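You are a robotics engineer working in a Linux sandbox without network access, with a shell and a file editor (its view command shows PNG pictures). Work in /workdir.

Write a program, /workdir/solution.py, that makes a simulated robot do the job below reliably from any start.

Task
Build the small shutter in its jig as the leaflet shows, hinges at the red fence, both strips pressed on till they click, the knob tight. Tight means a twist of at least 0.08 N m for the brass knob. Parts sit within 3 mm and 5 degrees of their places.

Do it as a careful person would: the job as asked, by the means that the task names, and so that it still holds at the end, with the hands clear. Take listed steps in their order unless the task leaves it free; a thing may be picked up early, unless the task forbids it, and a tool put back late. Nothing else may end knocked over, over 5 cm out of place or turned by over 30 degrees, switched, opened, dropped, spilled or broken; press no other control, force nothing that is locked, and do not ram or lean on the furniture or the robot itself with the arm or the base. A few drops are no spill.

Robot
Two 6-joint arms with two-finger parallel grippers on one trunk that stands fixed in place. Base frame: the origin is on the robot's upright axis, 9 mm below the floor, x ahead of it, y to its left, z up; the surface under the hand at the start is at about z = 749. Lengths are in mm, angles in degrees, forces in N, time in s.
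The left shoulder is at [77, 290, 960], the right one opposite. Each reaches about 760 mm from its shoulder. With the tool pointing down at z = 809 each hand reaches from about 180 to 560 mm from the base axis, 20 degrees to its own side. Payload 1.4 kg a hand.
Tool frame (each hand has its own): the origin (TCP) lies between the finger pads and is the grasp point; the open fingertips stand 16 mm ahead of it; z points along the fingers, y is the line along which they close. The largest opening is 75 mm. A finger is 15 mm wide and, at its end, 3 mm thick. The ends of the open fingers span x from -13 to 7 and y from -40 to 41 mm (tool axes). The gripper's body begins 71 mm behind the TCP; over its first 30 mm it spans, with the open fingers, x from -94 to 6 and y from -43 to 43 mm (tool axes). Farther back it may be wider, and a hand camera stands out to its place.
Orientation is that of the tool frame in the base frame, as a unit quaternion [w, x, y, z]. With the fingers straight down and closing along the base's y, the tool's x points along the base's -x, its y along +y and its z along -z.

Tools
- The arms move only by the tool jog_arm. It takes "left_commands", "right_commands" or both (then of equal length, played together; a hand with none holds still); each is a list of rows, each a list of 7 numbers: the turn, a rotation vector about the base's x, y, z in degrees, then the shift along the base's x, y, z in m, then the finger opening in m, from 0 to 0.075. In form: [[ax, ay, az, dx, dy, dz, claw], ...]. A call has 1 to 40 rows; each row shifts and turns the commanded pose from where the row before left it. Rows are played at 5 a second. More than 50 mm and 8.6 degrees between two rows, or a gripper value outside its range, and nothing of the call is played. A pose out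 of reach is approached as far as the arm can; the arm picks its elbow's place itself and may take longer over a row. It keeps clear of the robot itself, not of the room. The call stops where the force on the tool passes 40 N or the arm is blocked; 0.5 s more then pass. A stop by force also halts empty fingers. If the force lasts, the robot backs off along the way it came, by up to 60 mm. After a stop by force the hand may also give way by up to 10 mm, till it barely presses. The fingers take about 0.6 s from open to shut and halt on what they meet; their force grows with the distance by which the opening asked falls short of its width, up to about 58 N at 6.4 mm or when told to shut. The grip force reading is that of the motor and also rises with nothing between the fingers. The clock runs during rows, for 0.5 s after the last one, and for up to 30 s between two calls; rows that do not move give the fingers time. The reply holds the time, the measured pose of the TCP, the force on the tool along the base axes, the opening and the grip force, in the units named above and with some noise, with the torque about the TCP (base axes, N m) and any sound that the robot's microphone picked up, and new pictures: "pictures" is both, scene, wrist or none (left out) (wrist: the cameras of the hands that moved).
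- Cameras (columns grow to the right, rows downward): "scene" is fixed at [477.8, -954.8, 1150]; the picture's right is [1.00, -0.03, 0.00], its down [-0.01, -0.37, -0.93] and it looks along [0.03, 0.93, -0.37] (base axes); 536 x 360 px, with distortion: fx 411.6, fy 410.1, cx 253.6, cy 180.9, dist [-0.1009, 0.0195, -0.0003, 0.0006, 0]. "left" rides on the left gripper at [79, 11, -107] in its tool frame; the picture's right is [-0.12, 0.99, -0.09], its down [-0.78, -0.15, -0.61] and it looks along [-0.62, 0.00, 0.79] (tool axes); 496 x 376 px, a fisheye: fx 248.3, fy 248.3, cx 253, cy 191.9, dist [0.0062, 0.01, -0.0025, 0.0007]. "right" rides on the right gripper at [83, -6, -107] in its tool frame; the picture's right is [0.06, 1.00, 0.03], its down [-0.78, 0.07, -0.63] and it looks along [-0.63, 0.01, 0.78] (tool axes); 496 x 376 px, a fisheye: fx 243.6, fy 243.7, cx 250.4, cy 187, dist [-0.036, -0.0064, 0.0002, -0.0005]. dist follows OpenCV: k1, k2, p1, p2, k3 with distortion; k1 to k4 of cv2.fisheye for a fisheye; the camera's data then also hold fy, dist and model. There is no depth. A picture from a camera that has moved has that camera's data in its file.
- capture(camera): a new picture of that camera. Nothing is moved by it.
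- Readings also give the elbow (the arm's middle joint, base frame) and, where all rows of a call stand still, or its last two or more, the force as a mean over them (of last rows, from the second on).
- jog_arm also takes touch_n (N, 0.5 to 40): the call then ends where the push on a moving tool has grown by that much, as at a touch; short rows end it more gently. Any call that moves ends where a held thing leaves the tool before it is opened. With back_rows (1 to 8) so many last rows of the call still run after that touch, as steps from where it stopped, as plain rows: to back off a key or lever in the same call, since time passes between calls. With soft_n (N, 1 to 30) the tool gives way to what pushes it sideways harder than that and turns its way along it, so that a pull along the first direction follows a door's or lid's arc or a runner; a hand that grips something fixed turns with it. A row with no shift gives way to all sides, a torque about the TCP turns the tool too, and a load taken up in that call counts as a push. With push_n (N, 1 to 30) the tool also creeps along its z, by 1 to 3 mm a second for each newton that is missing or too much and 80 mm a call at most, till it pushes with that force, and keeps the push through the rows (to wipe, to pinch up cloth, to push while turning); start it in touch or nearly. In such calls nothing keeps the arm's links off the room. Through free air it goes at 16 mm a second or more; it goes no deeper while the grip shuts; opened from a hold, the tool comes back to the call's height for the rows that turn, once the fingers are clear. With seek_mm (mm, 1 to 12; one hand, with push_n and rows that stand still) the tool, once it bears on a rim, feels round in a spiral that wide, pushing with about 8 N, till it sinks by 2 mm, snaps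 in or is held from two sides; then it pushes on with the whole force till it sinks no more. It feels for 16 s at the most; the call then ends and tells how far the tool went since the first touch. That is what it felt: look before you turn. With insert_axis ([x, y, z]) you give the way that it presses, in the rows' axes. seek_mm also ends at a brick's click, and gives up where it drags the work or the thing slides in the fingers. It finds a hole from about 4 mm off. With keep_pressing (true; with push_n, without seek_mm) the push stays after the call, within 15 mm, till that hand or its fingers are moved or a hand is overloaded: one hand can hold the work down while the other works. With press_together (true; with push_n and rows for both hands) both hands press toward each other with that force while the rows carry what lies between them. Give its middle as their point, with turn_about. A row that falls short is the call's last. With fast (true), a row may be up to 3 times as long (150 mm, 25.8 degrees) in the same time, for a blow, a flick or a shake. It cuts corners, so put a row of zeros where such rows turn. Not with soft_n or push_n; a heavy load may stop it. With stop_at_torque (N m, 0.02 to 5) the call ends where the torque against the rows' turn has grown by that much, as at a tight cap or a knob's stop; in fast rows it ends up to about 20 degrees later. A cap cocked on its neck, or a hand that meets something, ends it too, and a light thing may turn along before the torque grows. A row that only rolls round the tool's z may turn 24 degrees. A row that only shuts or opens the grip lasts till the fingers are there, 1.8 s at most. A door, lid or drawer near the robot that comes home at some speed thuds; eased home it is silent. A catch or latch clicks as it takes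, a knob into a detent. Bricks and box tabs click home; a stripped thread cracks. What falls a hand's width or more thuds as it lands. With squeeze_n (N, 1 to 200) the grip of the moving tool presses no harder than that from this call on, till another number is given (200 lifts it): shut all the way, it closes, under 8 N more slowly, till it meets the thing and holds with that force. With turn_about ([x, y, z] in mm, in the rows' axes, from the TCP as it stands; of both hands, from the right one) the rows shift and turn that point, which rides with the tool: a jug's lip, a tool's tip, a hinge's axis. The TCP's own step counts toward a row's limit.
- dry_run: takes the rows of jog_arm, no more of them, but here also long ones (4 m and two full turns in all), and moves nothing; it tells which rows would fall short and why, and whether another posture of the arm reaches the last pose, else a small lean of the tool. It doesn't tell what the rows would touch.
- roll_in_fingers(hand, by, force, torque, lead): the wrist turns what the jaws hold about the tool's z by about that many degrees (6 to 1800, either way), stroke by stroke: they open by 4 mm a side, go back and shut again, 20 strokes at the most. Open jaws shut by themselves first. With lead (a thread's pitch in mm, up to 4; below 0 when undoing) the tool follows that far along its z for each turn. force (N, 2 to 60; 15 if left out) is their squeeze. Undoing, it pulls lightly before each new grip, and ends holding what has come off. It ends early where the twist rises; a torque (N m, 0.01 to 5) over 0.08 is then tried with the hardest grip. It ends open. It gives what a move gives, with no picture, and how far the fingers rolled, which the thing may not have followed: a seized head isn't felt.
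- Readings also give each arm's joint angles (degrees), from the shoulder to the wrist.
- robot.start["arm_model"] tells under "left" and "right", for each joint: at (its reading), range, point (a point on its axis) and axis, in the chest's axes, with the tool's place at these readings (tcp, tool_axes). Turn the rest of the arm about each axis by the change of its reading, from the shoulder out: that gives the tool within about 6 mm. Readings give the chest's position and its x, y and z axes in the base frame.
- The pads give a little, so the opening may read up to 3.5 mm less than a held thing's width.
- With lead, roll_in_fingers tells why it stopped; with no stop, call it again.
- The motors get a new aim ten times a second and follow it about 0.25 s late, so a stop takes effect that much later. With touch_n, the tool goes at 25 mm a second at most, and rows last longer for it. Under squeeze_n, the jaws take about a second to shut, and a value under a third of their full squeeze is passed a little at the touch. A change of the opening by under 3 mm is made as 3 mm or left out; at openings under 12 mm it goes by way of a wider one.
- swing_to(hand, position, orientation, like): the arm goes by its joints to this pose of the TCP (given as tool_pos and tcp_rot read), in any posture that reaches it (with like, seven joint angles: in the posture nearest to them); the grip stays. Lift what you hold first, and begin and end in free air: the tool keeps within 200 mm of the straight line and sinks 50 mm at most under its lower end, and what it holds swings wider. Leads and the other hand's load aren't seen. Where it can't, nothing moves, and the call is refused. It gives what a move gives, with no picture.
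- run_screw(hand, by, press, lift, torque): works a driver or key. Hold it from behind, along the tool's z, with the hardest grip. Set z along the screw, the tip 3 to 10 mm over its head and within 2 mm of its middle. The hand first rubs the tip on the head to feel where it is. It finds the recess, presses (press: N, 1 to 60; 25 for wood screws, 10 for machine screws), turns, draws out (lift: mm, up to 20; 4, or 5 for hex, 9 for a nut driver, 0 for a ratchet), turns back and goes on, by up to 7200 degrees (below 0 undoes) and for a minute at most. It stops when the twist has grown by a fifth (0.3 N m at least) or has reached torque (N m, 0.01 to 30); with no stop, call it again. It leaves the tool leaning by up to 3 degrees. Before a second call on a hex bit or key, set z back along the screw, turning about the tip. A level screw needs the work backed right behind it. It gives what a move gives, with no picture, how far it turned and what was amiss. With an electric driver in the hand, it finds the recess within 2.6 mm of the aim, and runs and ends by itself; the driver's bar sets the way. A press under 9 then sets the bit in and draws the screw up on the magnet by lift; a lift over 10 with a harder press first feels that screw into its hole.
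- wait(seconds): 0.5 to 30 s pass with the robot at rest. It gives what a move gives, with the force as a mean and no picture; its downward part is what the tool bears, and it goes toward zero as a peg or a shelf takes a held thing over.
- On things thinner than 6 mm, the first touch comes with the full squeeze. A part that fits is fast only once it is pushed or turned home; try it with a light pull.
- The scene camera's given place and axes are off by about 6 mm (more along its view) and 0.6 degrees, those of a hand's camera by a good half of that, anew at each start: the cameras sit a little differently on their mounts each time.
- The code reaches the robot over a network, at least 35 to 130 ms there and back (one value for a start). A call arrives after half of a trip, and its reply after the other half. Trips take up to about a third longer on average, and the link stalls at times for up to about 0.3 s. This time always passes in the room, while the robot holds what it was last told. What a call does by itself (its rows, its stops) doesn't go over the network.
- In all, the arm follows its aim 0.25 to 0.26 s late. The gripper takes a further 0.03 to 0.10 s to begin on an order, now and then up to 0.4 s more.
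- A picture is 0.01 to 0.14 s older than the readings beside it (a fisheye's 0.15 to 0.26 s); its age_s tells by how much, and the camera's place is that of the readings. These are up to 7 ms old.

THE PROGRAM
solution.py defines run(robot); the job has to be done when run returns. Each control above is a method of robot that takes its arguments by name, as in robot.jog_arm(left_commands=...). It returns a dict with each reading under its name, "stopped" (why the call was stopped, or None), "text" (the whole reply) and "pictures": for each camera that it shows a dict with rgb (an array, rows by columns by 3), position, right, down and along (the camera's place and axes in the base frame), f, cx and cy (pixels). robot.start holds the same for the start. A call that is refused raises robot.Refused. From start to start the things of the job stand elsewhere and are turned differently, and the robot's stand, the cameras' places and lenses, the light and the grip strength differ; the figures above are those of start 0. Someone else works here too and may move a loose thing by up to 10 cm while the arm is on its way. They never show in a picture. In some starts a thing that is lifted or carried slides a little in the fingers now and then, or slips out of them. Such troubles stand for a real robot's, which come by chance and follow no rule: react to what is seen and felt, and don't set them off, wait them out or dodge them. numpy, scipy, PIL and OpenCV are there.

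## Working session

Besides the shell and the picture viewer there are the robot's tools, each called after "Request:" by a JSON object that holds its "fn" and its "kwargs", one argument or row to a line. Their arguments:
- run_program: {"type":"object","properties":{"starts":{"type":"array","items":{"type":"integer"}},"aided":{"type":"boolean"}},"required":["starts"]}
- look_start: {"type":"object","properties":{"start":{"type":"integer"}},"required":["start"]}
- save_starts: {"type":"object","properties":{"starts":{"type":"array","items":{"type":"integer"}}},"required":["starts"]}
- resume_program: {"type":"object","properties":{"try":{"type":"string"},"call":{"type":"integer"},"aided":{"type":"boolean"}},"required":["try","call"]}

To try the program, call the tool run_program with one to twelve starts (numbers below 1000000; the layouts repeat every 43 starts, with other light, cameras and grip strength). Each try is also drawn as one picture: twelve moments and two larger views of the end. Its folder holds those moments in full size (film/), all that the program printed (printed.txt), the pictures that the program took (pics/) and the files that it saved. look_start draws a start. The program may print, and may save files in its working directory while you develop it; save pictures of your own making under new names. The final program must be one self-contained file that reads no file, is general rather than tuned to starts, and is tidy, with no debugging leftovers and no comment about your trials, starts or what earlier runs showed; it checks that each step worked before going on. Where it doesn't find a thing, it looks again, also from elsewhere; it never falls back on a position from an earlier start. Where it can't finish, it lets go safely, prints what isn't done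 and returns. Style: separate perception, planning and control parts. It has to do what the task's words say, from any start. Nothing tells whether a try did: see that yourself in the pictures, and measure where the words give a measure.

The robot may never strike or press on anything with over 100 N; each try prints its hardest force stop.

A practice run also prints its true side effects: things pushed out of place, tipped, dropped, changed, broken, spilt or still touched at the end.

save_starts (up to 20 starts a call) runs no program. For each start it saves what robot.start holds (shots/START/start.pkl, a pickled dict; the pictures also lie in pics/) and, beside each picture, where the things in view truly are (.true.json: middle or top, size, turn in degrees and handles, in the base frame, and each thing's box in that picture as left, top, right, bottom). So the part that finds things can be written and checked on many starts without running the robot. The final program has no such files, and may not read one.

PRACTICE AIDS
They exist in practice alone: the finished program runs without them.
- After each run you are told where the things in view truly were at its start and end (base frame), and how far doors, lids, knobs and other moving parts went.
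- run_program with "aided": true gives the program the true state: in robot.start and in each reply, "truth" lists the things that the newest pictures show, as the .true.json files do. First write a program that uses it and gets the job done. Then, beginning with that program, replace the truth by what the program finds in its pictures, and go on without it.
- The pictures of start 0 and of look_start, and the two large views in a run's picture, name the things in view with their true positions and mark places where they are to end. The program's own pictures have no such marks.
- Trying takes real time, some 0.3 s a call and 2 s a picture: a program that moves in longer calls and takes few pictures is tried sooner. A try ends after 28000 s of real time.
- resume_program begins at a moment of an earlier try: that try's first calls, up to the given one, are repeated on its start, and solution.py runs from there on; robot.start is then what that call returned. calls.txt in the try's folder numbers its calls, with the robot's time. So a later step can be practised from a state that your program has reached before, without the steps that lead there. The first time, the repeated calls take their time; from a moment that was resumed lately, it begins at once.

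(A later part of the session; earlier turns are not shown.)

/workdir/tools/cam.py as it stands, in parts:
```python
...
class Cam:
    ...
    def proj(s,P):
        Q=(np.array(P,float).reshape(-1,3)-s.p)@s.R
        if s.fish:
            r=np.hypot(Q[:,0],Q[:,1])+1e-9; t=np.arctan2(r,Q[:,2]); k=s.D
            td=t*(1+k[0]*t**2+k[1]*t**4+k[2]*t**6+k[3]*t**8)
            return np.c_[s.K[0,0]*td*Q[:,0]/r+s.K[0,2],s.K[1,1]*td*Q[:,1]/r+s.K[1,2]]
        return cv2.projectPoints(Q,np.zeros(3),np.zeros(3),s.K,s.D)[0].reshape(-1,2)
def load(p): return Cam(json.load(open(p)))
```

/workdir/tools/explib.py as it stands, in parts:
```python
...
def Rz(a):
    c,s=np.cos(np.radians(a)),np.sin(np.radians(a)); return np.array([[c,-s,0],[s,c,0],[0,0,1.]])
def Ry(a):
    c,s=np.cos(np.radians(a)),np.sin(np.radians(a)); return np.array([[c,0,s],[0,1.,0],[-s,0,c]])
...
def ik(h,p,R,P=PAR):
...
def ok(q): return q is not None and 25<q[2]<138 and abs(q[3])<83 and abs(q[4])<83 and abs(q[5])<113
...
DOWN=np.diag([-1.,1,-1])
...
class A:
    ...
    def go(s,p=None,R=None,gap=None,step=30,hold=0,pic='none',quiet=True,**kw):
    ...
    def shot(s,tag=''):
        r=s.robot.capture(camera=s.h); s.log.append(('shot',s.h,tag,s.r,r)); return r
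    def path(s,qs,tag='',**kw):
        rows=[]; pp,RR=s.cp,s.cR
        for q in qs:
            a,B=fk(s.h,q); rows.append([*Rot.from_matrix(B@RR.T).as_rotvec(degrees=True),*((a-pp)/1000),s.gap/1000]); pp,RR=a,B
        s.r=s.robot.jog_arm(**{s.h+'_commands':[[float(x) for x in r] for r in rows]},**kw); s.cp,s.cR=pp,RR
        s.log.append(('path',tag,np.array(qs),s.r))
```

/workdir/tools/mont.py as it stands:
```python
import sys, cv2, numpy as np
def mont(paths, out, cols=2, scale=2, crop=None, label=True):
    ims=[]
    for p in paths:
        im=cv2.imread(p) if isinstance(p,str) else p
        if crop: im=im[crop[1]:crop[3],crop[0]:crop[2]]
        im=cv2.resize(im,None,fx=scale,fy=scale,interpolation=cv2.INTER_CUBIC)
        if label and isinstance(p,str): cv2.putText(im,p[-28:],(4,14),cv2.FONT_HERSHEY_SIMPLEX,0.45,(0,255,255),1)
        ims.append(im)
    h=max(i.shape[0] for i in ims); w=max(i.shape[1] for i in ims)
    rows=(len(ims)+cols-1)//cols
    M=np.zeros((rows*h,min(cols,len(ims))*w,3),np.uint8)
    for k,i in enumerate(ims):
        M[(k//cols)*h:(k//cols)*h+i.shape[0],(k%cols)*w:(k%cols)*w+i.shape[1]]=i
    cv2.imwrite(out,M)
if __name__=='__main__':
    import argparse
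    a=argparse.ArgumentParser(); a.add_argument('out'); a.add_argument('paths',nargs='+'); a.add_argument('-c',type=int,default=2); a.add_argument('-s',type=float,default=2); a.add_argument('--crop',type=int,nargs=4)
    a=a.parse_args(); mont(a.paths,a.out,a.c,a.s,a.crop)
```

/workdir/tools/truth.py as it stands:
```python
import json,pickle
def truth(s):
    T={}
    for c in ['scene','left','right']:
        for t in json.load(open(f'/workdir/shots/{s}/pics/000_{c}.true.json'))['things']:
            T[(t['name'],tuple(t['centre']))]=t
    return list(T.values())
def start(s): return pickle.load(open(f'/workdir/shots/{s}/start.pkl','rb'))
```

View /workdir/start0/pics/000_scene.png

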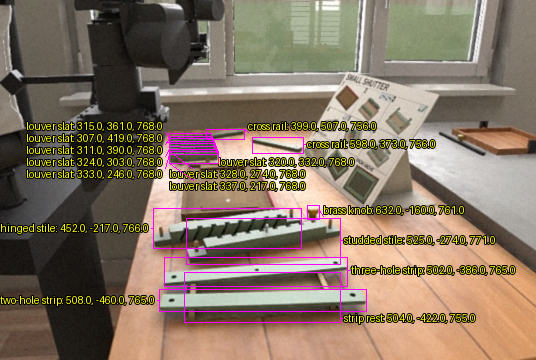

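```bash
cd /workdir && ls -t view | head -50; ls runs/005_start7 runs/005_start7/pics | head -60; cat start0/pics/000_right.json
```

```text
a.png
b.png
runs/005_start7:
calls.txt
film
film.png
log.pkl
pics
printed.txt
solution.py

runs/005_start7/pics:
000_left.json
000_left.png
000_right.json
000_right.png
000_scene.json
000_scene.png
003_right.json
003_right.png
006_right.json
006_right.png
009_right.json
009_right.png
012_right.json
012_right.png
014_right.json
014_right.png
019_right.json
019_right.png
021_right.json
021_right.png
024_right.json
024_right.png
026_right.json
026_right.png
028_right.json
028_right.png
031_right.json
031_right.png
033_right.json
033_right.png
035_right.json
035_right.png
038_right.json
038_right.png
041_right.json
041_right.png
045_right.json
045_right.png
047_right.json
047_right.png
051_right.json
051_right.png
053_right.json
053_right.png
056_right.json
056_right.png
058_right.json
058_right.png
060_right.json
060_right.png
{"position": [197.6, -441.6, 1072.6], "right": [-0.0558, 0.9974, -0.0459], "down": [0.7762, 0.0722, 0.6263], "along": [0.6279, -0.0007, -0.7783], "f": 243.6, "cx": 250.4, "cy": 187.0, "fy": 243.7, "dist": [-0.036, -0.0064, 0.0002, -0.0005], "model": "fisheye", "age_s": 0.188}
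```

```bash
cd /workdir && python tools/mont.py view/a.png $(ls runs/005_start7/pics/0[0-9][0-9]_right.png | sed -n 2,13p) -c 4 -s 1 && python tools/mont.py view/b.png $(ls runs/005_start7/pics/0[0-9][0-9]_right.png | sed -n 14,25p) -c 4 -s 1
```

```text
(no output)
```

View /workdir/view/a.png

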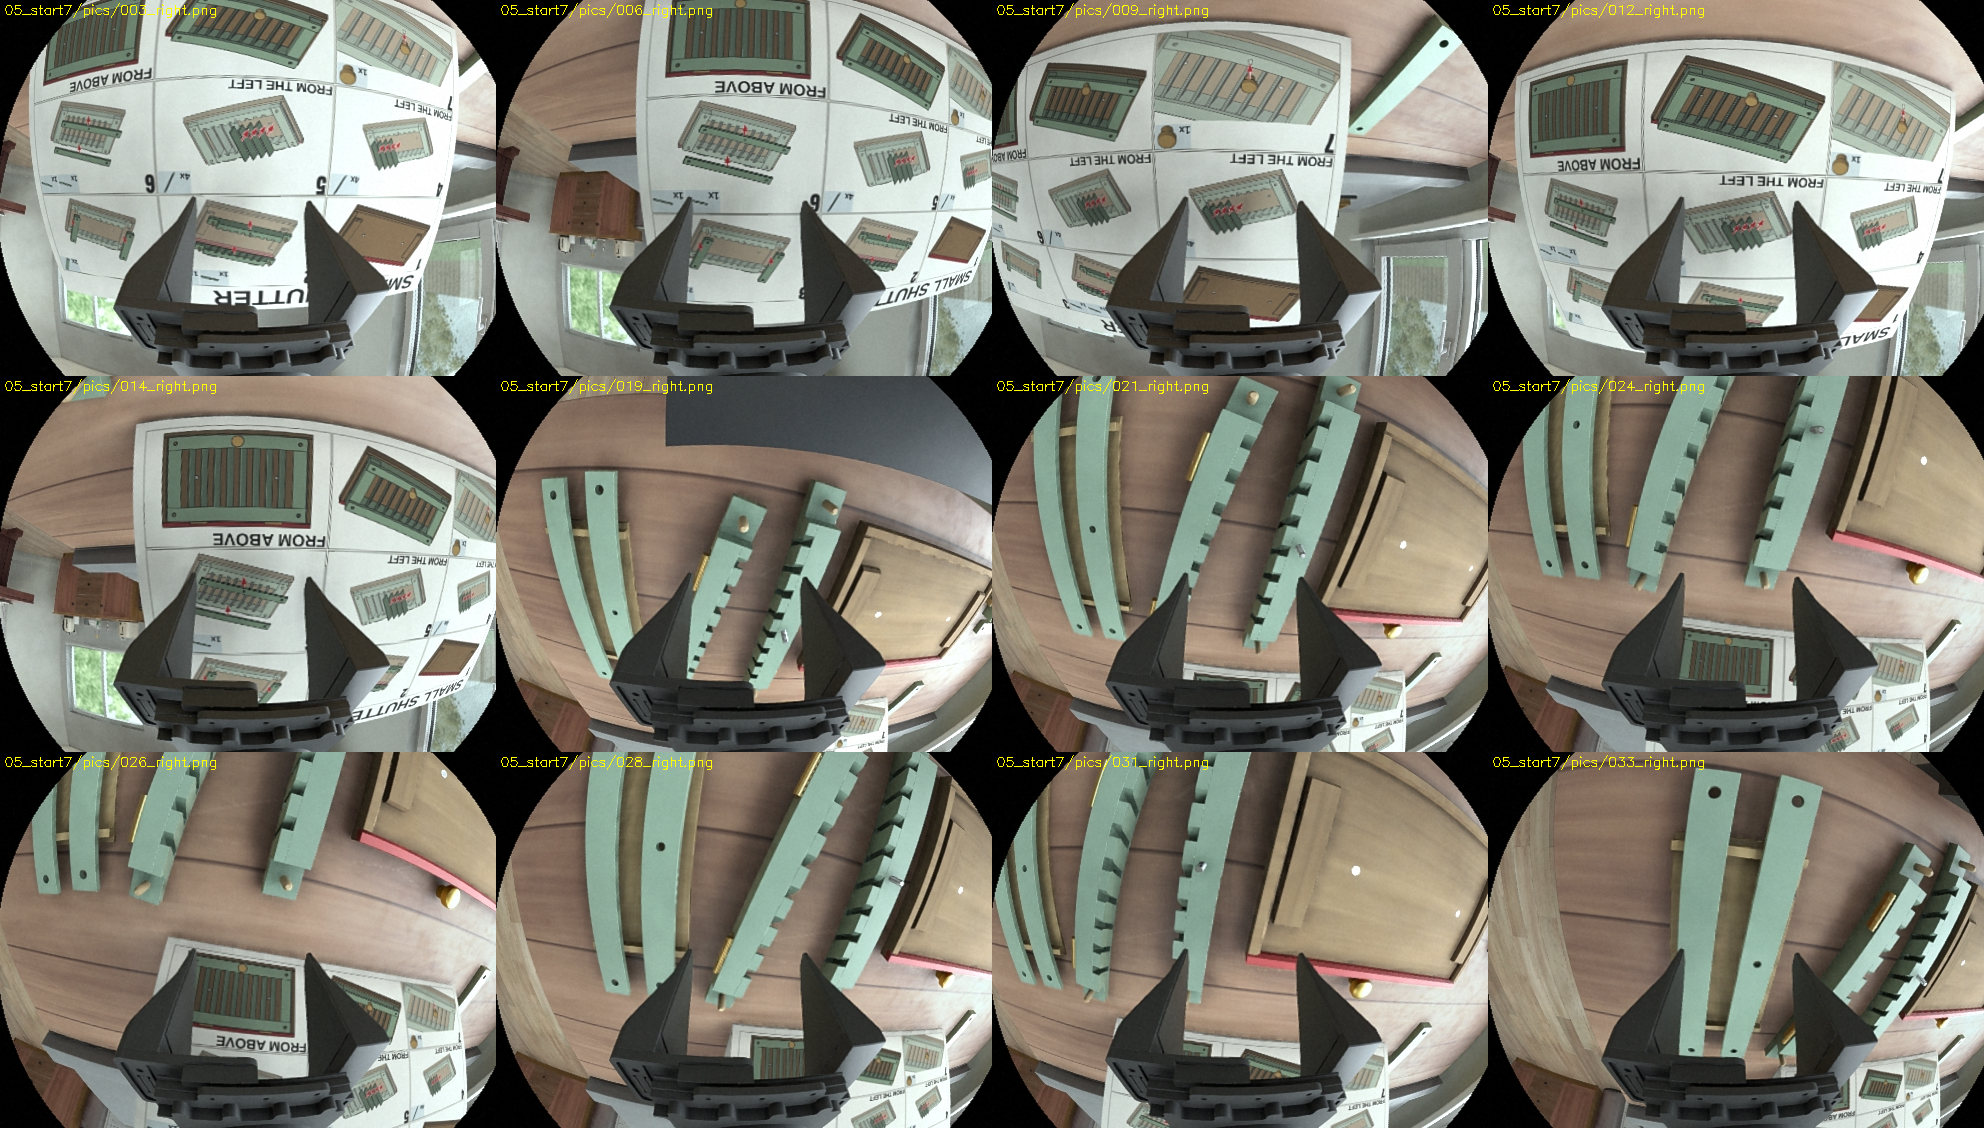

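View /workdir/view/b.png

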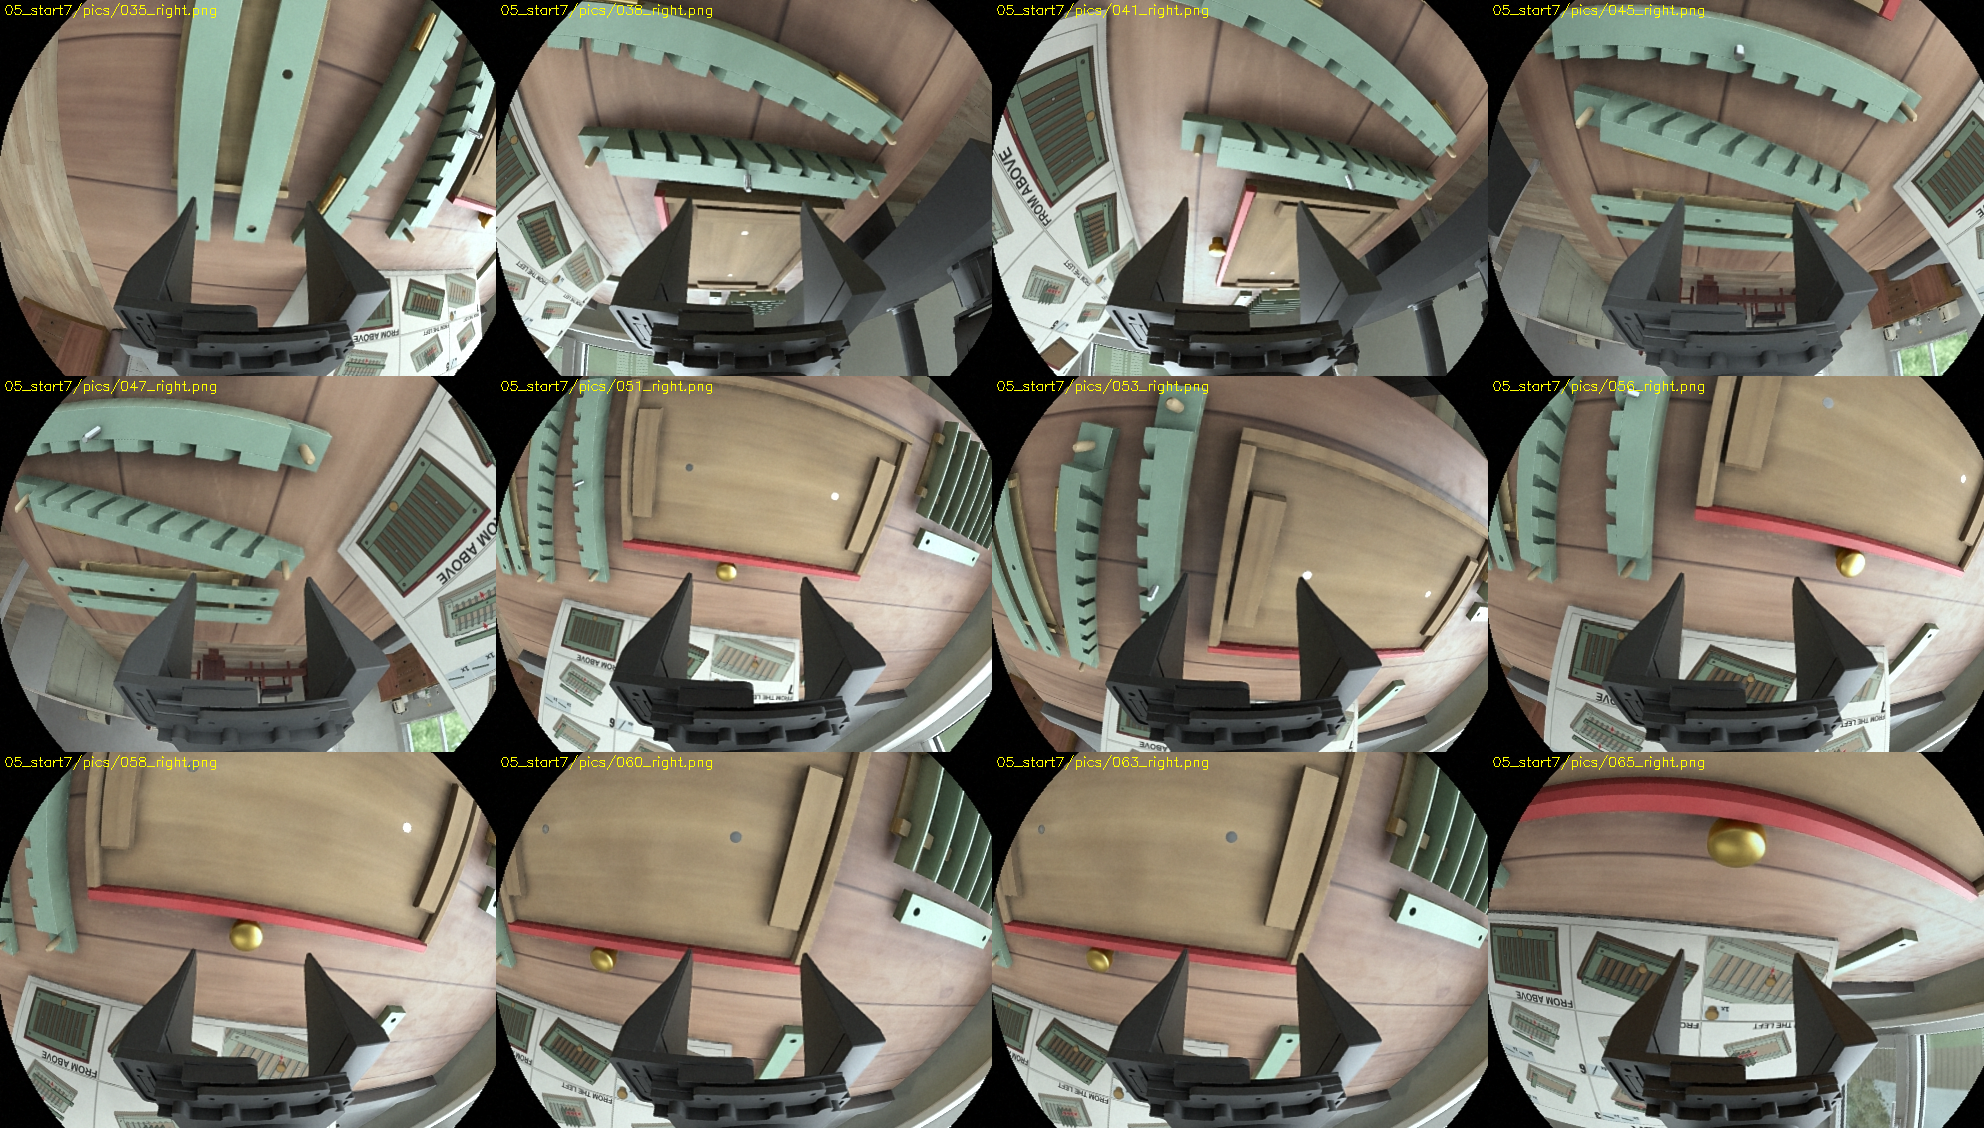

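```bash
cd /workdir && cat > /tmp/a.py <<'E'
import sys; sys.path.insert(0,'tools')
from truth import *; from kin import *; from mont import mont
import collections
N=collections.defaultdict(list)
for s in range(43):
    for t in truth(s): N[t['name']].append((s,t))
for n,l in N.items():
    c=np.array([t['centre'] for s,t in l]); print(n,len(l),c.min(0),c.max(0),l[0][1].get('size'))
print(N['louver slat'][0][1])
P=np.array([[*start(s)['left_tool_pos'],*start(s)['right_tool_pos']] for s in range(43)]); print(P.min(0),P.max(0))
mont([f'shots/{s}/pics/000_scene.png' for s in range(0,43,2)][:20],'view/a.png',5,.72)
E
python /tmp/a.py
```

```text
hinged stile 43 [ 257. -634.  748.] [668.   1. 767.] [301.0, 36.0, 35.0]
studded stile 43 [ 262. -516.  753.] [665. -49. 772.] [301.0, 30.0, 44.0]
cross rail 86 [340. -36. 738.] [786. 611. 756.] [31.0, 188.0, 15.0]
louver slat 344 [163.  49. 750.] [522. 596. 769.] [5.0, 143.0, 27.0]
two-hole strip 43 [ 286. -637.  746.] [ 731. -180.  766.] [301.0, 30.0, 7.0]
three-hole strip 43 [ 298. -658.  746.] [ 719. -126.  766.] [301.0, 30.0, 7.0]
brass knob 43 [ 422. -357.  743.] [715. 194. 762.] [26.0, 26.0, 25.0]
strip rest 3 [ 365. -495.  745.] [ 529. -422.  755.] [115.0, 228.0, 13.0]
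slat rack 40 [227. 149. 738.] [503. 494. 757.] [243.0, 100.0, 17.0]
{'name': 'louver slat', 'centre': [307.0, 419.0, 768.0], 'size': [5.0, 143.0, 27.0], 'yaw': -82.0, 'tilt': 0, 'foot_top_z': [754.0, 782.0]}
[ 215.7   20.3  950.1  233.6 -493.7  950.7] [ 373.1  567.  1030.   361.3   38.7 1015.7]
```

View /workdir/view/a.png

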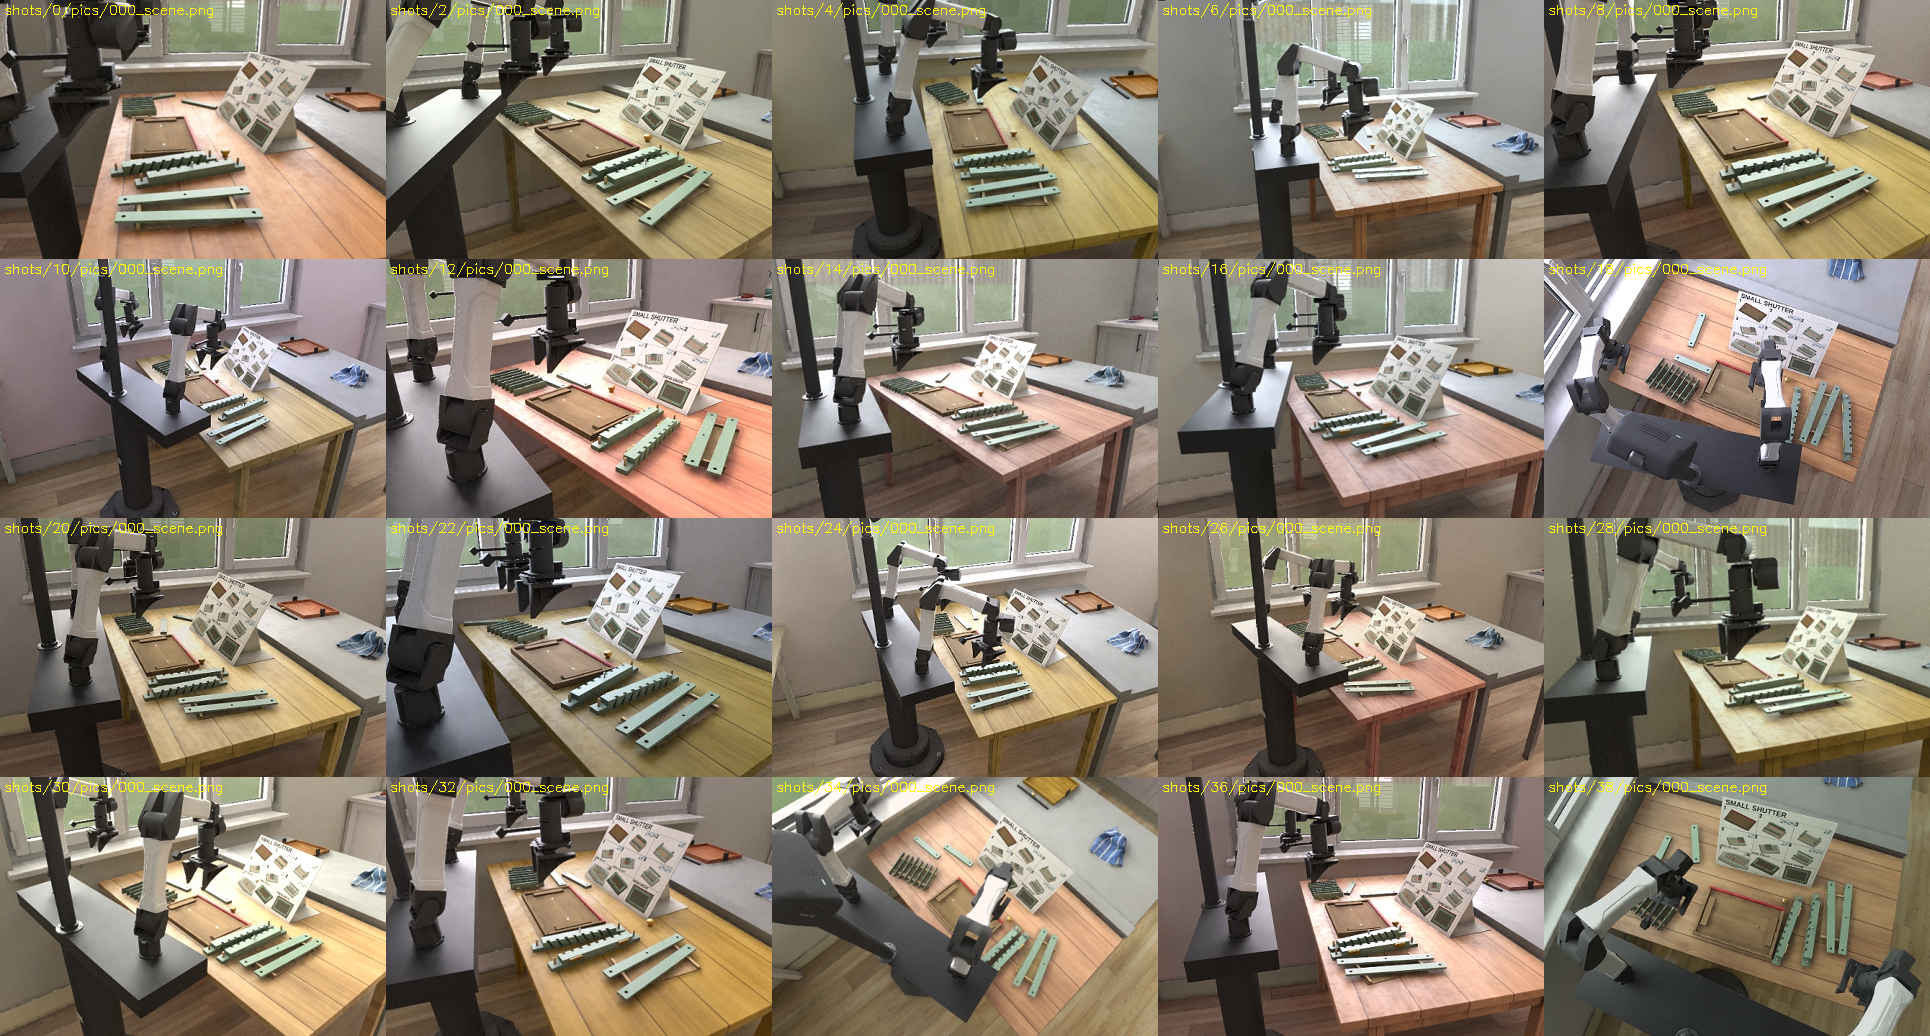

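```bash
cd /workdir && (cat tools/explib.py; cat <<'E'
def run(robot):
    log=[('start',robot.start)]; L=A(robot,'left',log); R=A(robot,'right',log)
    sl=[t['centre'] for t in robot.start['truth'] if t['name']=='louver slat']
    c=np.mean(sl,0); ra=float(np.clip(np.degrees(np.arctan2(c[1]-300,c[0]-60)),-5,30))
    def pose(a,az,r,z,tilt=0,roll=0):
        p=np.array([60,300 if a.h=='left' else -300,z])+Rz(az)@[r,0,0]
        a.go(p,Rz(az)@Ry(-tilt)@DOWN@Rz(roll),hold=2)
    for l,r in [((-25,300,990),(25,300,990)),((ra,430,980),(35,430,980)),((-35,430,980),(-30,430,980)),((ra/2-12,440,980),(0,440,980)),((ra,290,930),(-30,290,960)),((ra-20,300,930),(0,300,930)),((-15,490,990,0,90),(15,490,990,0,-90))]:
        if l[0]<-30: pose(R,*r); pose(L,*l)
        else: pose(L,*l); pose(R,*r)
        L.shot(); R.shot()
    pickle.dump(log,open('log.pkl','wb'))
E
) > solution.py; python - <<'E'
import sys; sys.path.insert(0,'/workdir/tools')
from explib import *
for h,az,r,z,roll in [('left',-15,490,990,90),('right',15,490,990,-90),('right',0,440,980,0),('left',0,290,930,0),('left',0,300,990,0),('left',-15,480,990,-90)]:
    p=np.array([60,300 if h=='left' else -300,z])+Rz(az)@[r,0,0]; R=Rz(az)@DOWN@Rz(roll); print(ik(h,p,R),p,p+R@[82,0,-108])
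E
```

```text
None [533.30365488 173.1786679  990.        ] [ 554.52681658  252.38458566 1098.        ]
None [ 533.30365488 -173.1786679   990.        ] [ 554.52681658 -252.38458566 1098.        ]
None [ 500. -300.  980.] [ 418. -300. 1088.]
[ 0.         14.45628355 99.70616297 65.83755348 -0.          0.        ] [350. 300. 930.] [ 268.  300. 1038.]
[ 0.         15.88978846 84.19153229 79.91867926 -0.          0.        ] [360. 300. 990.] [ 278.  300. 1098.]
None [523.64439662 175.76685835 990.        ] [ 502.42123492   96.5609406  1098.        ]
```

```bash
cd /workdir && python - <<'E'
import sys; sys.path.insert(0,'/workdir/tools')
from explib import *
for tilt in (-15,0,10,20,35):
  print('tilt',tilt,end=': ')
  for z in (750,780,810,840,870,900,930,960,990):
    rs=[r for r in range(100,760,5) if ok(ik('left',np.array([60+r,300,z]),Ry(-tilt)@DOWN))]
    print(z,(min(rs),max(rs)) if rs else None,end=' ')
  print()
E
```

```text
tilt -15: 750 (160, 420) 780 (155, 415) 810 (150, 405) 840 (140, 390) 870 (120, 365) 900 (100, 340) 930 (100, 300) 960 (105, 225) 990 None 
tilt 0: 750 (220, 485) 780 (215, 485) 810 (205, 480) 840 (190, 470) 870 (170, 460) 900 (140, 440) 930 (100, 415) 960 (100, 385) 990 (120, 335) 
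tilt 10: 750 (260, 530) 780 (255, 525) 810 (245, 520) 840 (230, 515) 870 (205, 505) 900 (175, 495) 930 (135, 480) 960 (100, 460) 990 (100, 430) 
tilt 20: 750 (305, 570) 780 (295, 570) 810 (285, 565) 840 (275, 560) 870 (250, 550) 900 (225, 540) 930 (180, 525) 960 (100, 510) 990 (100, 495) 
tilt 35: 750 (365, 635) 780 (360, 630) 810 (355, 630) 840 (345, 625) 870 (325, 615) 900 (305, 605) 930 (270, 595) 960 (220, 585) 990 (100, 565) 
```

```bash
cd /workdir && python - <<'E'
s=open('solution.py').read()
i=s.index("    for l,r in [((-25"); j=s.index("        if l[0]<-30")
s=s[:i]+"    for l,r in [((-25,300,985),(25,300,985)),((ra,400,935),(40,400,935)),((-40,400,935),(-30,400,935)),((ra/2-12,400,935),(5,400,935)),((ra,270,930),(-30,270,940)),((ra-25,290,930),(0,280,930)),((-10,445,935,0,-90),(10,445,935,0,90))]:\n"+s[j:]
open('solution.py','w').write(s)
E
```

```text
(no output)
```

Request:
{"fn": "run_program", "kwargs": {
  "starts": [2,4,15,17,18,22,29,30],
  "aided": true
}}

```text
start 2: the program ran to its end; ended at 41 s after 28 calls; force stops 0; side effects: none; picture: runs/010_start2/film.png
truly, at the start (base frame, mm): hinged stile middle [622.0, 1.0, 749.0], turned 37.0 degrees; studded stile middle [665.0, -49.0, 754.0], turned 36.0 degrees; cross rail middle [378.0, 468.0, 738.0], turned 37.0 degrees; cross rail middle [478.0, 611.0, 738.0], turned -136.0 degrees; louver slat middle [163.0, 542.0, 751.0], turned -53.0 degrees; louver slat middle [181.0, 517.0, 751.0], turned -53.0 degrees; louver slat middle [199.0, 493.0, 751.0], turned -53.0 degrees; louver slat middle [214.0, 466.0, 751.0], turned -53.0 degrees; louver slat middle [236.0, 443.0, 751.0], turned -53.0 degrees; louver slat middle [254.0, 418.0, 751.0], turned -53.0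 degrees; louver slat middle [273.0, 394.0, 751.0], turned -53.0 degrees; louver slat middle [293.0, 371.0, 751.0], turned -54.0 degrees; two-hole strip middle [731.0, -180.0, 748.0], turned -132.0 degrees; three-hole strip middle [682.0, -126.0, 748.0], turned -142.0 degrees; brass knob middle [715.0, 194.0, 744.0], turned 165.0 degrees; slat rack middle [227.0, 455.0, 739.0], turned -53.0 degrees
truly, at the end (base frame, mm): hinged stile middle [622.0, 1.0, 749.0], turned 37.0 degrees; studded stile middle [665.0, -49.0, 754.0], turned 36.0 degrees; cross rail middle [378.0, 468.0, 738.0], turned 37.0 degrees; cross rail middle [478.0, 611.0, 738.0], turned -136.0 degrees; louver slat middle [163.0, 542.0, 751.0], turned -53.0 degrees; louver slat middle [181.0, 517.0, 751.0], turned -53.0 degrees; louver slat middle [199.0, 493.0, 751.0], turned -53.0 degrees; louver slat middle [214.0, 466.0, 751.0], turned -53.0 degrees; louver slat middle [236.0, 443.0, 751.0], turned -53.0 degrees; louver slat middle [254.0, 418.0, 751.0], turned -53.0 degrees; louver slat middle [273.0, 394.0, 751.0], turned -53.0 degrees; louver slat middle [293.0, 371.0, 751.0], turned -54.0 degrees; two-hole strip middle [731.0, -180.0, 748.0], turned -132.0 degrees; three-hole strip middle [682.0, -126.0, 748.0], turned -142.0 degrees; brass knob middle [715.0, 194.0, 744.0], turned 165.0 degrees; strip rest middle [707.0, -154.0, 737.0], turned -49.0 degrees

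start 4: the program ran to its end; ended at 39 s after 28 calls; force stops 0; side effects: none; picture: runs/010_start4/film.png
truly, at the start (base frame, mm): hinged stile middle [392.0, -392.0, 759.0], turned -1.0 degrees; studded stile middle [396.0, -482.0, 763.0], turned -9.0 degrees; cross rail middle [493.0, 152.0, 749.0], turned 171.0 degrees; cross rail middle [726.0, 120.0, 749.0], turned 18.0 degrees; louver slat middle [318.0, 302.0, 761.0], turned -74.0 degrees; louver slat middle [326.0, 274.0, 761.0], turned -74.0 degrees; louver slat middle [334.0, 246.0, 761.0], turned -74.0 degrees; louver slat middle [342.0, 218.0, 761.0], turned -74.0 degrees; louver slat middle [350.0, 190.0, 761.0], turned -74.0 degrees; louver slat middle [358.0, 162.0, 761.0], turned -74.0 degrees; louver slat middle [366.0, 134.0, 761.0], turned -74.0 degrees; louver slat middle [374.0, 106.0, 761.0], turned -74.0 degrees; two-hole strip middle [399.0, -551.0, 758.0], turned 178.0 degrees; three-hole strip middle [375.0, -612.0, 758.0], turned 177.0 degrees; brass knob middle [523.0, -252.0, 754.0], turned -44.0 degrees; slat rack middle [346.0, 204.0, 749.0], turned -74.0 degrees
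truly, at the end (base frame, mm): hinged stile middle [392.0, -392.0, 759.0], turned -1.0 degrees; studded stile middle [396.0, -482.0, 763.0], turned -9.0 degrees; cross rail middle [493.0, 152.0, 749.0], turned 171.0 degrees; cross rail middle [726.0, 120.0, 749.0], turned 18.0 degrees; louver slat middle [318.0, 302.0, 761.0], turned -74.0 degrees; louver slat middle [326.0, 274.0, 761.0], turned -74.0 degrees; louver slat middle [334.0, 246.0, 761.0], turned -74.0 degrees; louver slat middle [342.0, 218.0, 761.0], turned -74.0 degrees; louver slat middle [350.0, 190.0, 761.0], turned -74.0 degrees; louver slat middle [358.0, 162.0, 761.0], turned -74.0 degrees; louver slat middle [366.0, 134.0, 761.0], turned -74.0 degrees; louver slat middle [374.0, 106.0, 761.0], turned -74.0 degrees; two-hole strip middle [399.0, -551.0, 758.0], turned 178.0 degrees; three-hole strip middle [375.0, -612.0, 758.0], turned 177.0 degrees; brass knob middle [523.0, -252.0, 754.0], turned -44.0 degrees; shutter leaflet middle [700.0, -198.0, 864.0], turned -87.0 degrees

start 15: the program ran to its end; ended at 41 s after 28 calls; force stops 0; side effects: none; picture: runs/010_start15/film.png
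truly, at the start (base frame, mm): hinged stile middle [463.0, -417.0, 755.0], turned 4.0 degrees; studded stile middle [491.0, -357.0, 760.0], turned 2.0 degrees; cross rail middle [633.0, 169.0, 745.0], turned 0.0 degrees; cross rail middle [744.0, 183.0, 745.0], turned -178.0 degrees; louver slat middle [467.0, 311.0, 757.0], turned -75.0 degrees; louver slat middle [475.0, 283.0, 757.0], turned -75.0 degrees; louver slat middle [483.0, 254.0, 757.0], turned -75.0 degrees; louver slat middle [491.0, 225.0, 757.0], turned -75.0 degrees; louver slat middle [498.0, 196.0, 757.0], turned -75.0 degrees; louver slat middle [506.0, 167.0, 757.0], turned -75.0 degrees; louver slat middle [514.0, 138.0, 757.0], turned -75.0 degrees; louver slat middle [522.0, 110.0, 757.0], turned -75.0 degrees; two-hole strip middle [510.0, -603.0, 754.0], turned 34.0 degrees; three-hole strip middle [486.0, -547.0, 754.0], turned 35.0 degrees; brass knob middle [608.0, -264.0, 750.0], turned 141.0 degrees; slat rack middle [495.0, 210.0, 745.0], turned -75.0 degrees
truly, at the end (base frame, mm): hinged stile middle [463.0, -417.0, 755.0], turned 4.0 degrees; studded stile middle [491.0, -357.0, 760.0], turned 2.0 degrees; cross rail middle [633.0, 169.0, 745.0], turned 0.0 degrees; cross rail middle [744.0, 183.0, 745.0], turned -178.0 degrees; louver slat middle [467.0, 311.0, 757.0], turned -75.0 degrees; louver slat middle [475.0, 283.0, 757.0], turned -75.0 degrees; louver slat middle [483.0, 254.0, 757.0], turned -75.0 degrees; louver slat middle [491.0, 225.0, 757.0], turned -75.0 degrees; louver slat middle [498.0, 196.0, 757.0], turned -75.0 degrees; louver slat middle [506.0, 167.0, 757.0], turned -75.0 degrees; louver slat middle [514.0, 138.0, 757.0], turned -75.0 degrees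; louver slat middle [522.0, 110.0, 757.0], turned -75.0 degrees; two-hole strip middle [510.0, -603.0, 754.0], turned 34.0 degrees; three-hole strip middle [486.0, -547.0, 754.0], turned 35.0 degrees; brass knob middle [608.0, -264.0, 750.0], turned 141.0 degrees; slat rack middle [495.0, 210.0, 745.0], turned -75.0 degrees

start 17: the program ran to its end; ended at 40 s after 28 calls; force stops 0; side effects: none; picture: runs/010_start17/film.png
truly, at the start (base frame, mm): hinged stile middle [373.0, -210.0, 757.0], turned -21.0 degrees; studded stile middle [304.0, -260.0, 761.0], turned -25.0 degrees; cross rail middle [512.0, 310.0, 747.0], turned -22.0 degrees; cross rail middle [778.0, 182.0, 747.0], turned -153.0 degrees; louver slat middle [416.0, 464.0, 759.0], turned -99.0 degrees; louver slat middle [411.0, 435.0, 759.0], turned -99.0 degrees; louver slat middle [406.0, 406.0, 759.0], turned -99.0 degrees; louver slat middle [402.0, 377.0, 759.0], turned -99.0 degrees; louver slat middle [377.0, 352.0, 759.0], turned -100.0 degrees; louver slat middle [392.0, 320.0, 759.0], turned -99.0 degrees; louver slat middle [387.0, 291.0, 759.0], turned -99.0 degrees; louver slat middle [383.0, 262.0, 759.0], turned -99.0 degrees; two-hole strip middle [362.0, -397.0, 755.0], turned 150.0 degrees; three-hole strip middle [338.0, -458.0, 755.0], turned -31.0 degrees; brass knob middle [506.0, -88.0, 752.0], turned -97.0 degrees; slat rack middle [399.0, 363.0, 747.0], turned -99.0 degrees
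truly, at the end (base frame, mm): hinged stile middle [373.0, -210.0, 757.0], turned -21.0 degrees; studded stile middle [304.0, -260.0, 761.0], turned -25.0 degrees; cross rail middle [512.0, 310.0, 747.0], turned -22.0 degrees; cross rail middle [778.0, 182.0, 747.0], turned -153.0 degrees; louver slat middle [416.0, 464.0, 759.0], turned -99.0 degrees; louver slat middle [411.0, 435.0, 759.0], turned -99.0 degrees; louver slat middle [406.0, 406.0, 759.0], turned -99.0 degrees; louver slat middle [402.0, 377.0, 759.0], turned -99.0 degrees; louver slat middle [377.0, 352.0, 759.0], turned -100.0 degrees; louver slat middle [392.0, 320.0, 759.0], turned -99.0 degrees; louver slat middle [387.0, 291.0, 759.0], turned -99.0 degrees; louver slat middle [383.0, 262.0, 759.0], turned -99.0 degrees; two-hole strip middle [362.0, -397.0, 755.0], turned 150.0 degrees; three-hole strip middle [338.0, -458.0, 755.0], turned -31.0 degrees; brass knob middle [506.0, -88.0, 752.0], turned -97.0 degrees; shutter leaflet middle [707.0, -181.0, 880.0], turned -99.0 degrees

start 18: the program ran to its end; ended at 41 s after 28 calls; force stops 0; side effects: none; picture: runs/010_start18/film.png
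truly, at the start (base frame, mm): hinged stile middle [305.0, -634.0, 766.0], turned 7.0 degrees; studded stile middle [292.0, -385.0, 771.0], turned 178.0 degrees; cross rail middle [466.0, 132.0, 756.0], turned -12.0 degrees; cross rail middle [652.0, 158.0, 756.0], turned -96.0 degrees; louver slat middle [394.0, 303.0, 768.0], turned -111.0 degrees; louver slat middle [371.0, 280.0, 768.0], turned -111.0 degrees; louver slat middle [373.0, 247.0, 768.0], turned -111.0 degrees; louver slat middle [362.0, 219.0, 768.0], turned -111.0 degrees; louver slat middle [352.0, 190.0, 768.0], turned -111.0 degrees; louver slat middle [341.0, 162.0, 768.0], turned -111.0 degrees; louver slat middle [330.0, 134.0, 768.0], turned -111.0 degrees; louver slat middle [320.0, 106.0, 768.0], turned -111.0 degrees; two-hole strip middle [346.0, -477.0, 765.0], turned -13.0 degrees; three-hole strip middle [339.0, -536.0, 765.0], turned 165.0 degrees; brass knob middle [472.0, -335.0, 762.0], turned -1.0 degrees; slat rack middle [357.0, 204.0, 757.0], turned -111.0 degrees
truly, at the end (base frame, mm): hinged stile middle [305.0, -634.0, 766.0], turned 7.0 degrees; studded stile middle [292.0, -385.0, 771.0], turned 178.0 degrees; cross rail middle [466.0, 132.0, 756.0], turned -12.0 degrees; cross rail middle [652.0, 158.0, 756.0], turned -96.0 degrees; louver slat middle [394.0, 303.0, 768.0], turned -111.0 degrees; louver slat middle [371.0, 280.0, 768.0], turned -111.0 degrees; louver slat middle [373.0, 247.0, 768.0], turned -111.0 degrees; louver slat middle [362.0, 219.0, 768.0], turned -111.0 degrees; louver slat middle [352.0, 190.0, 768.0], turned -111.0 degrees; louver slat middle [341.0, 162.0, 768.0], turned -111.0 degrees; louver slat middle [330.0, 134.0, 768.0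], turned -111.0 degrees; louver slat middle [320.0, 106.0, 768.0], turned -111.0 degrees; two-hole strip middle [346.0, -477.0, 765.0], turned -13.0 degrees; three-hole strip middle [339.0, -536.0, 765.0], turned 165.0 degrees; brass knob middle [472.0, -335.0, 762.0], turned -1.0 degrees; shutter leaflet middle [644.0, -256.0, 889.0], turned -99.0 degrees

start 22: the program ran to its end; ended at 39 s after 28 calls; force stops 0; side effects: none; picture: runs/010_start22/film.png
truly, at the start (base frame, mm): hinged stile middle [554.0, -238.0, 751.0], turned 7.0 degrees; studded stile middle [499.0, -162.0, 756.0], turned 19.0 degrees; cross rail middle [367.0, 602.0, 741.0], turned -109.0 degrees; cross rail middle [760.0, 442.0, 741.0], turned -82.0 degrees; louver slat middle [406.0, 481.0, 753.0], turned -71.0 degrees; louver slat middle [415.0, 453.0, 753.0], turned -71.0 degrees; louver slat middle [425.0, 426.0, 753.0], turned -71.0 degrees; louver slat middle [434.0, 398.0, 753.0], turned -71.0 degrees; louver slat middle [437.0, 368.0, 753.0], turned -72.0 degrees; louver slat middle [453.0, 343.0, 753.0], turned -71.0 degrees; louver slat middle [466.0, 317.0, 753.0], turned -72.0 degrees; louver slat middle [471.0, 288.0, 753.0], turned -71.0 degrees; two-hole strip middle [549.0, -332.0, 751.0], turned -165.0 degrees; three-hole strip middle [557.0, -395.0, 751.0], turned -168.0 degrees; brass knob middle [621.0, 3.0, 747.0], turned -44.0 degrees; slat rack middle [439.0, 384.0, 742.0], turned -71.0 degrees
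truly, at the end (base frame, mm): hinged stile middle [554.0, -238.0, 751.0], turned 7.0 degrees; studded stile middle [499.0, -162.0, 756.0], turned 19.0 degrees; cross rail middle [367.0, 602.0, 741.0], turned -109.0 degrees; cross rail middle [760.0, 442.0, 741.0], turned -82.0 degrees; louver slat middle [406.0, 481.0, 753.0], turned -71.0 degrees; louver slat middle [415.0, 453.0, 753.0], turned -71.0 degrees; louver slat middle [425.0, 426.0, 753.0], turned -71.0 degrees; louver slat middle [434.0, 398.0, 753.0], turned -71.0 degrees; louver slat middle [437.0, 368.0, 753.0], turned -72.0 degrees; louver slat middle [453.0, 343.0, 753.0], turned -71.0 degrees; louver slat middle [466.0, 317.0, 753.0], turned -72.0 degrees; louver slat middle [471.0, 288.0, 753.0], turned -71.0 degrees; two-hole strip middle [549.0, -332.0, 751.0], turned -165.0 degrees; three-hole strip middle [557.0, -395.0, 751.0], turned -168.0 degrees; brass knob middle [621.0, 3.0, 747.0], turned -44.0 degrees; strip rest middle [554.0, -362.0, 741.0], turned -83.0 degrees

start 29: the program ran to its end; ended at 41 s after 28 calls; force stops 0; side effects: none; picture: runs/010_start29/film.png
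truly, at the start (base frame, mm): hinged stile middle [419.0, -276.0, 767.0], turned -5.0 degrees; studded stile middle [436.0, -352.0, 772.0], turned -10.0 degrees; cross rail middle [649.0, 252.0, 756.0], turned -14.0 degrees; cross rail middle [758.0, 262.0, 756.0], turned 163.0 degrees; louver slat middle [498.0, 391.0, 769.0], turned -87.0 degrees; louver slat middle [500.0, 361.0, 769.0], turned -87.0 degrees; louver slat middle [501.0, 331.0, 769.0], turned -87.0 degrees; louver slat middle [503.0, 300.0, 769.0], turned -87.0 degrees; louver slat middle [504.0, 270.0, 769.0], turned -87.0 degrees; louver slat middle [487.0, 239.0, 769.0], turned -87.0 degrees; louver slat middle [507.0, 210.0, 769.0], turned -87.0 degrees; louver slat middle [508.0, 180.0, 769.0], turned -87.0 degrees; two-hole strip middle [452.0, -462.0, 765.0], turned 154.0 degrees; three-hole strip middle [411.0, -517.0, 765.0], turned 157.0 degrees; brass knob middle [661.0, -162.0, 762.0], turned 138.0 degrees; slat rack middle [503.0, 285.0, 757.0], turned -87.0 degrees
truly, at the end (base frame, mm): hinged stile middle [419.0, -276.0, 767.0], turned -5.0 degrees; studded stile middle [436.0, -352.0, 772.0], turned -10.0 degrees; cross rail middle [649.0, 252.0, 756.0], turned -14.0 degrees; cross rail middle [758.0, 262.0, 756.0], turned 163.0 degrees; louver slat middle [498.0, 391.0, 769.0], turned -87.0 degrees; louver slat middle [500.0, 361.0, 769.0], turned -87.0 degrees; louver slat middle [501.0, 331.0, 769.0], turned -87.0 degrees; louver slat middle [503.0, 300.0, 769.0], turned -87.0 degrees; louver slat middle [504.0, 270.0, 769.0], turned -87.0 degrees; louver slat middle [487.0, 239.0, 769.0], turned -87.0 degrees; louver slat middle [507.0, 210.0, 769.0], turned -87.0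 degrees; louver slat middle [508.0, 180.0, 769.0], turned -87.0 degrees; two-hole strip middle [452.0, -462.0, 765.0], turned 154.0 degrees; three-hole strip middle [411.0, -517.0, 765.0], turned 157.0 degrees; brass knob middle [661.0, -162.0, 762.0], turned 138.0 degrees; slat rack middle [503.0, 285.0, 757.0], turned -87.0 degrees

start 30: the program ran to its end; ended at 39 s after 28 calls; force stops 0; side effects: none; picture: runs/010_start30/film.png
truly, at the start (base frame, mm): hinged stile middle [433.0, -342.0, 766.0], turned -11.0 degrees; studded stile middle [433.0, -404.0, 771.0], turned -9.0 degrees; cross rail middle [578.0, 181.0, 755.0], turned -179.0 degrees; cross rail middle [635.0, -36.0, 755.0], turned 170.0 degrees; louver slat middle [408.0, 277.0, 768.0], turned -90.0 degrees; louver slat middle [413.0, 246.0, 768.0], turned -90.0 degrees; louver slat middle [413.0, 216.0, 768.0], turned -90.0 degrees; louver slat middle [413.0, 185.0, 768.0], turned -90.0 degrees; louver slat middle [412.0, 155.0, 768.0], turned -90.0 degrees; louver slat middle [412.0, 124.0, 768.0], turned -90.0 degrees; louver slat middle [422.0, 93.0, 768.0], turned -91.0 degrees; louver slat middle [412.0, 63.0, 768.0], turned -90.0 degrees; two-hole strip middle [453.0, -543.0, 765.0], turned 171.0 degrees; three-hole strip middle [457.0, -487.0, 765.0], turned -13.0 degrees; brass knob middle [569.0, -194.0, 761.0], turned 71.0 degrees; slat rack middle [412.0, 170.0, 756.0], turned -90.0 degrees
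truly, at the end (base frame, mm): hinged stile middle [433.0, -342.0, 766.0], turned -11.0 degrees; studded stile middle [433.0, -404.0, 771.0], turned -9.0 degrees; cross rail middle [578.0, 181.0, 755.0], turned -179.0 degrees; cross rail middle [635.0, -36.0, 755.0], turned 170.0 degrees; louver slat middle [408.0, 277.0, 768.0], turned -90.0 degrees; louver slat middle [413.0, 246.0, 768.0], turned -90.0 degrees; louver slat middle [413.0, 216.0, 768.0], turned -90.0 degrees; louver slat middle [413.0, 185.0, 768.0], turned -90.0 degrees; louver slat middle [412.0, 155.0, 768.0], turned -90.0 degrees; louver slat middle [412.0, 124.0, 768.0], turned -90.0 degrees; louver slat middle [422.0, 93.0, 768.0], turned -91.0 degrees; louver slat middle [412.0, 63.0, 768.0], turned -90.0 degrees; two-hole strip middle [453.0, -543.0, 765.0], turned 171.0 degrees; three-hole strip middle [457.0, -487.0, 765.0], turned -13.0 degrees; brass knob middle [569.0, -194.0, 761.0], turned 71.0 degrees; slat rack middle [412.0, 170.0, 756.0], turned -90.0 degrees
```

```bash
cd /workdir && cat > /tmp/a.py <<'E'
import sys; sys.path.insert(0,'tools')
from kin import *; from mont import mont; from cam import Cam
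import pickle,cv2
ims=[];ims2=[]
for s in (2,4,15,17,18,22,29,30):
    log=pickle.load(open(f'runs/010_start{s}/log.pkl','rb'))
    z=[t for t in log[0][1]['truth'] if t['name']=='cross rail'][0]['foot_top_z'][1]
    X,Y=np.meshgrid(np.arange(900,100,-1.6),np.arange(780,-780,-1.6),indexing='ij'); P=np.dstack([X,Y,X*0+z]).reshape(-1,3)
    best=np.zeros(X.shape); out=np.zeros((*X.shape,3),'uint8')
    for e in log:
        if e[0]!='shot': continue
        p=e[4]['pictures'][e[1]]; c=Cam(p); uv=c.proj(P).reshape(*X.shape,2).astype('f')
        m=np.zeros((376,496),'uint8'); cv2.circle(m,(250,188),240,1,-1); m[180:,90:215]=0; m[180:,285:410]=0; m[290:]=0
        w=cv2.remap(m,uv[...,0],uv[...,1],0)*((c.p[2]-z)/np.linalg.norm(P-c.p,axis=1)).reshape(X.shape)
        im=cv2.remap(p['rgb'],uv[...,0],uv[...,1],1); k=w>best; out[k]=im[k]; best[k]=w[k]
        if s==30: ims2.append(p['rgb'][...,::-1])
    out=np.ascontiguousarray(out[...,::-1]); cv2.putText(out,str(s),(5,20),0,.7,(0,255,255),2); ims.append(out)
mont(ims,'view/a.png',2,1); mont(ims2[:12],'view/b.png',4,1)
E
python /tmp/a.py
```

```text
(no output)
```

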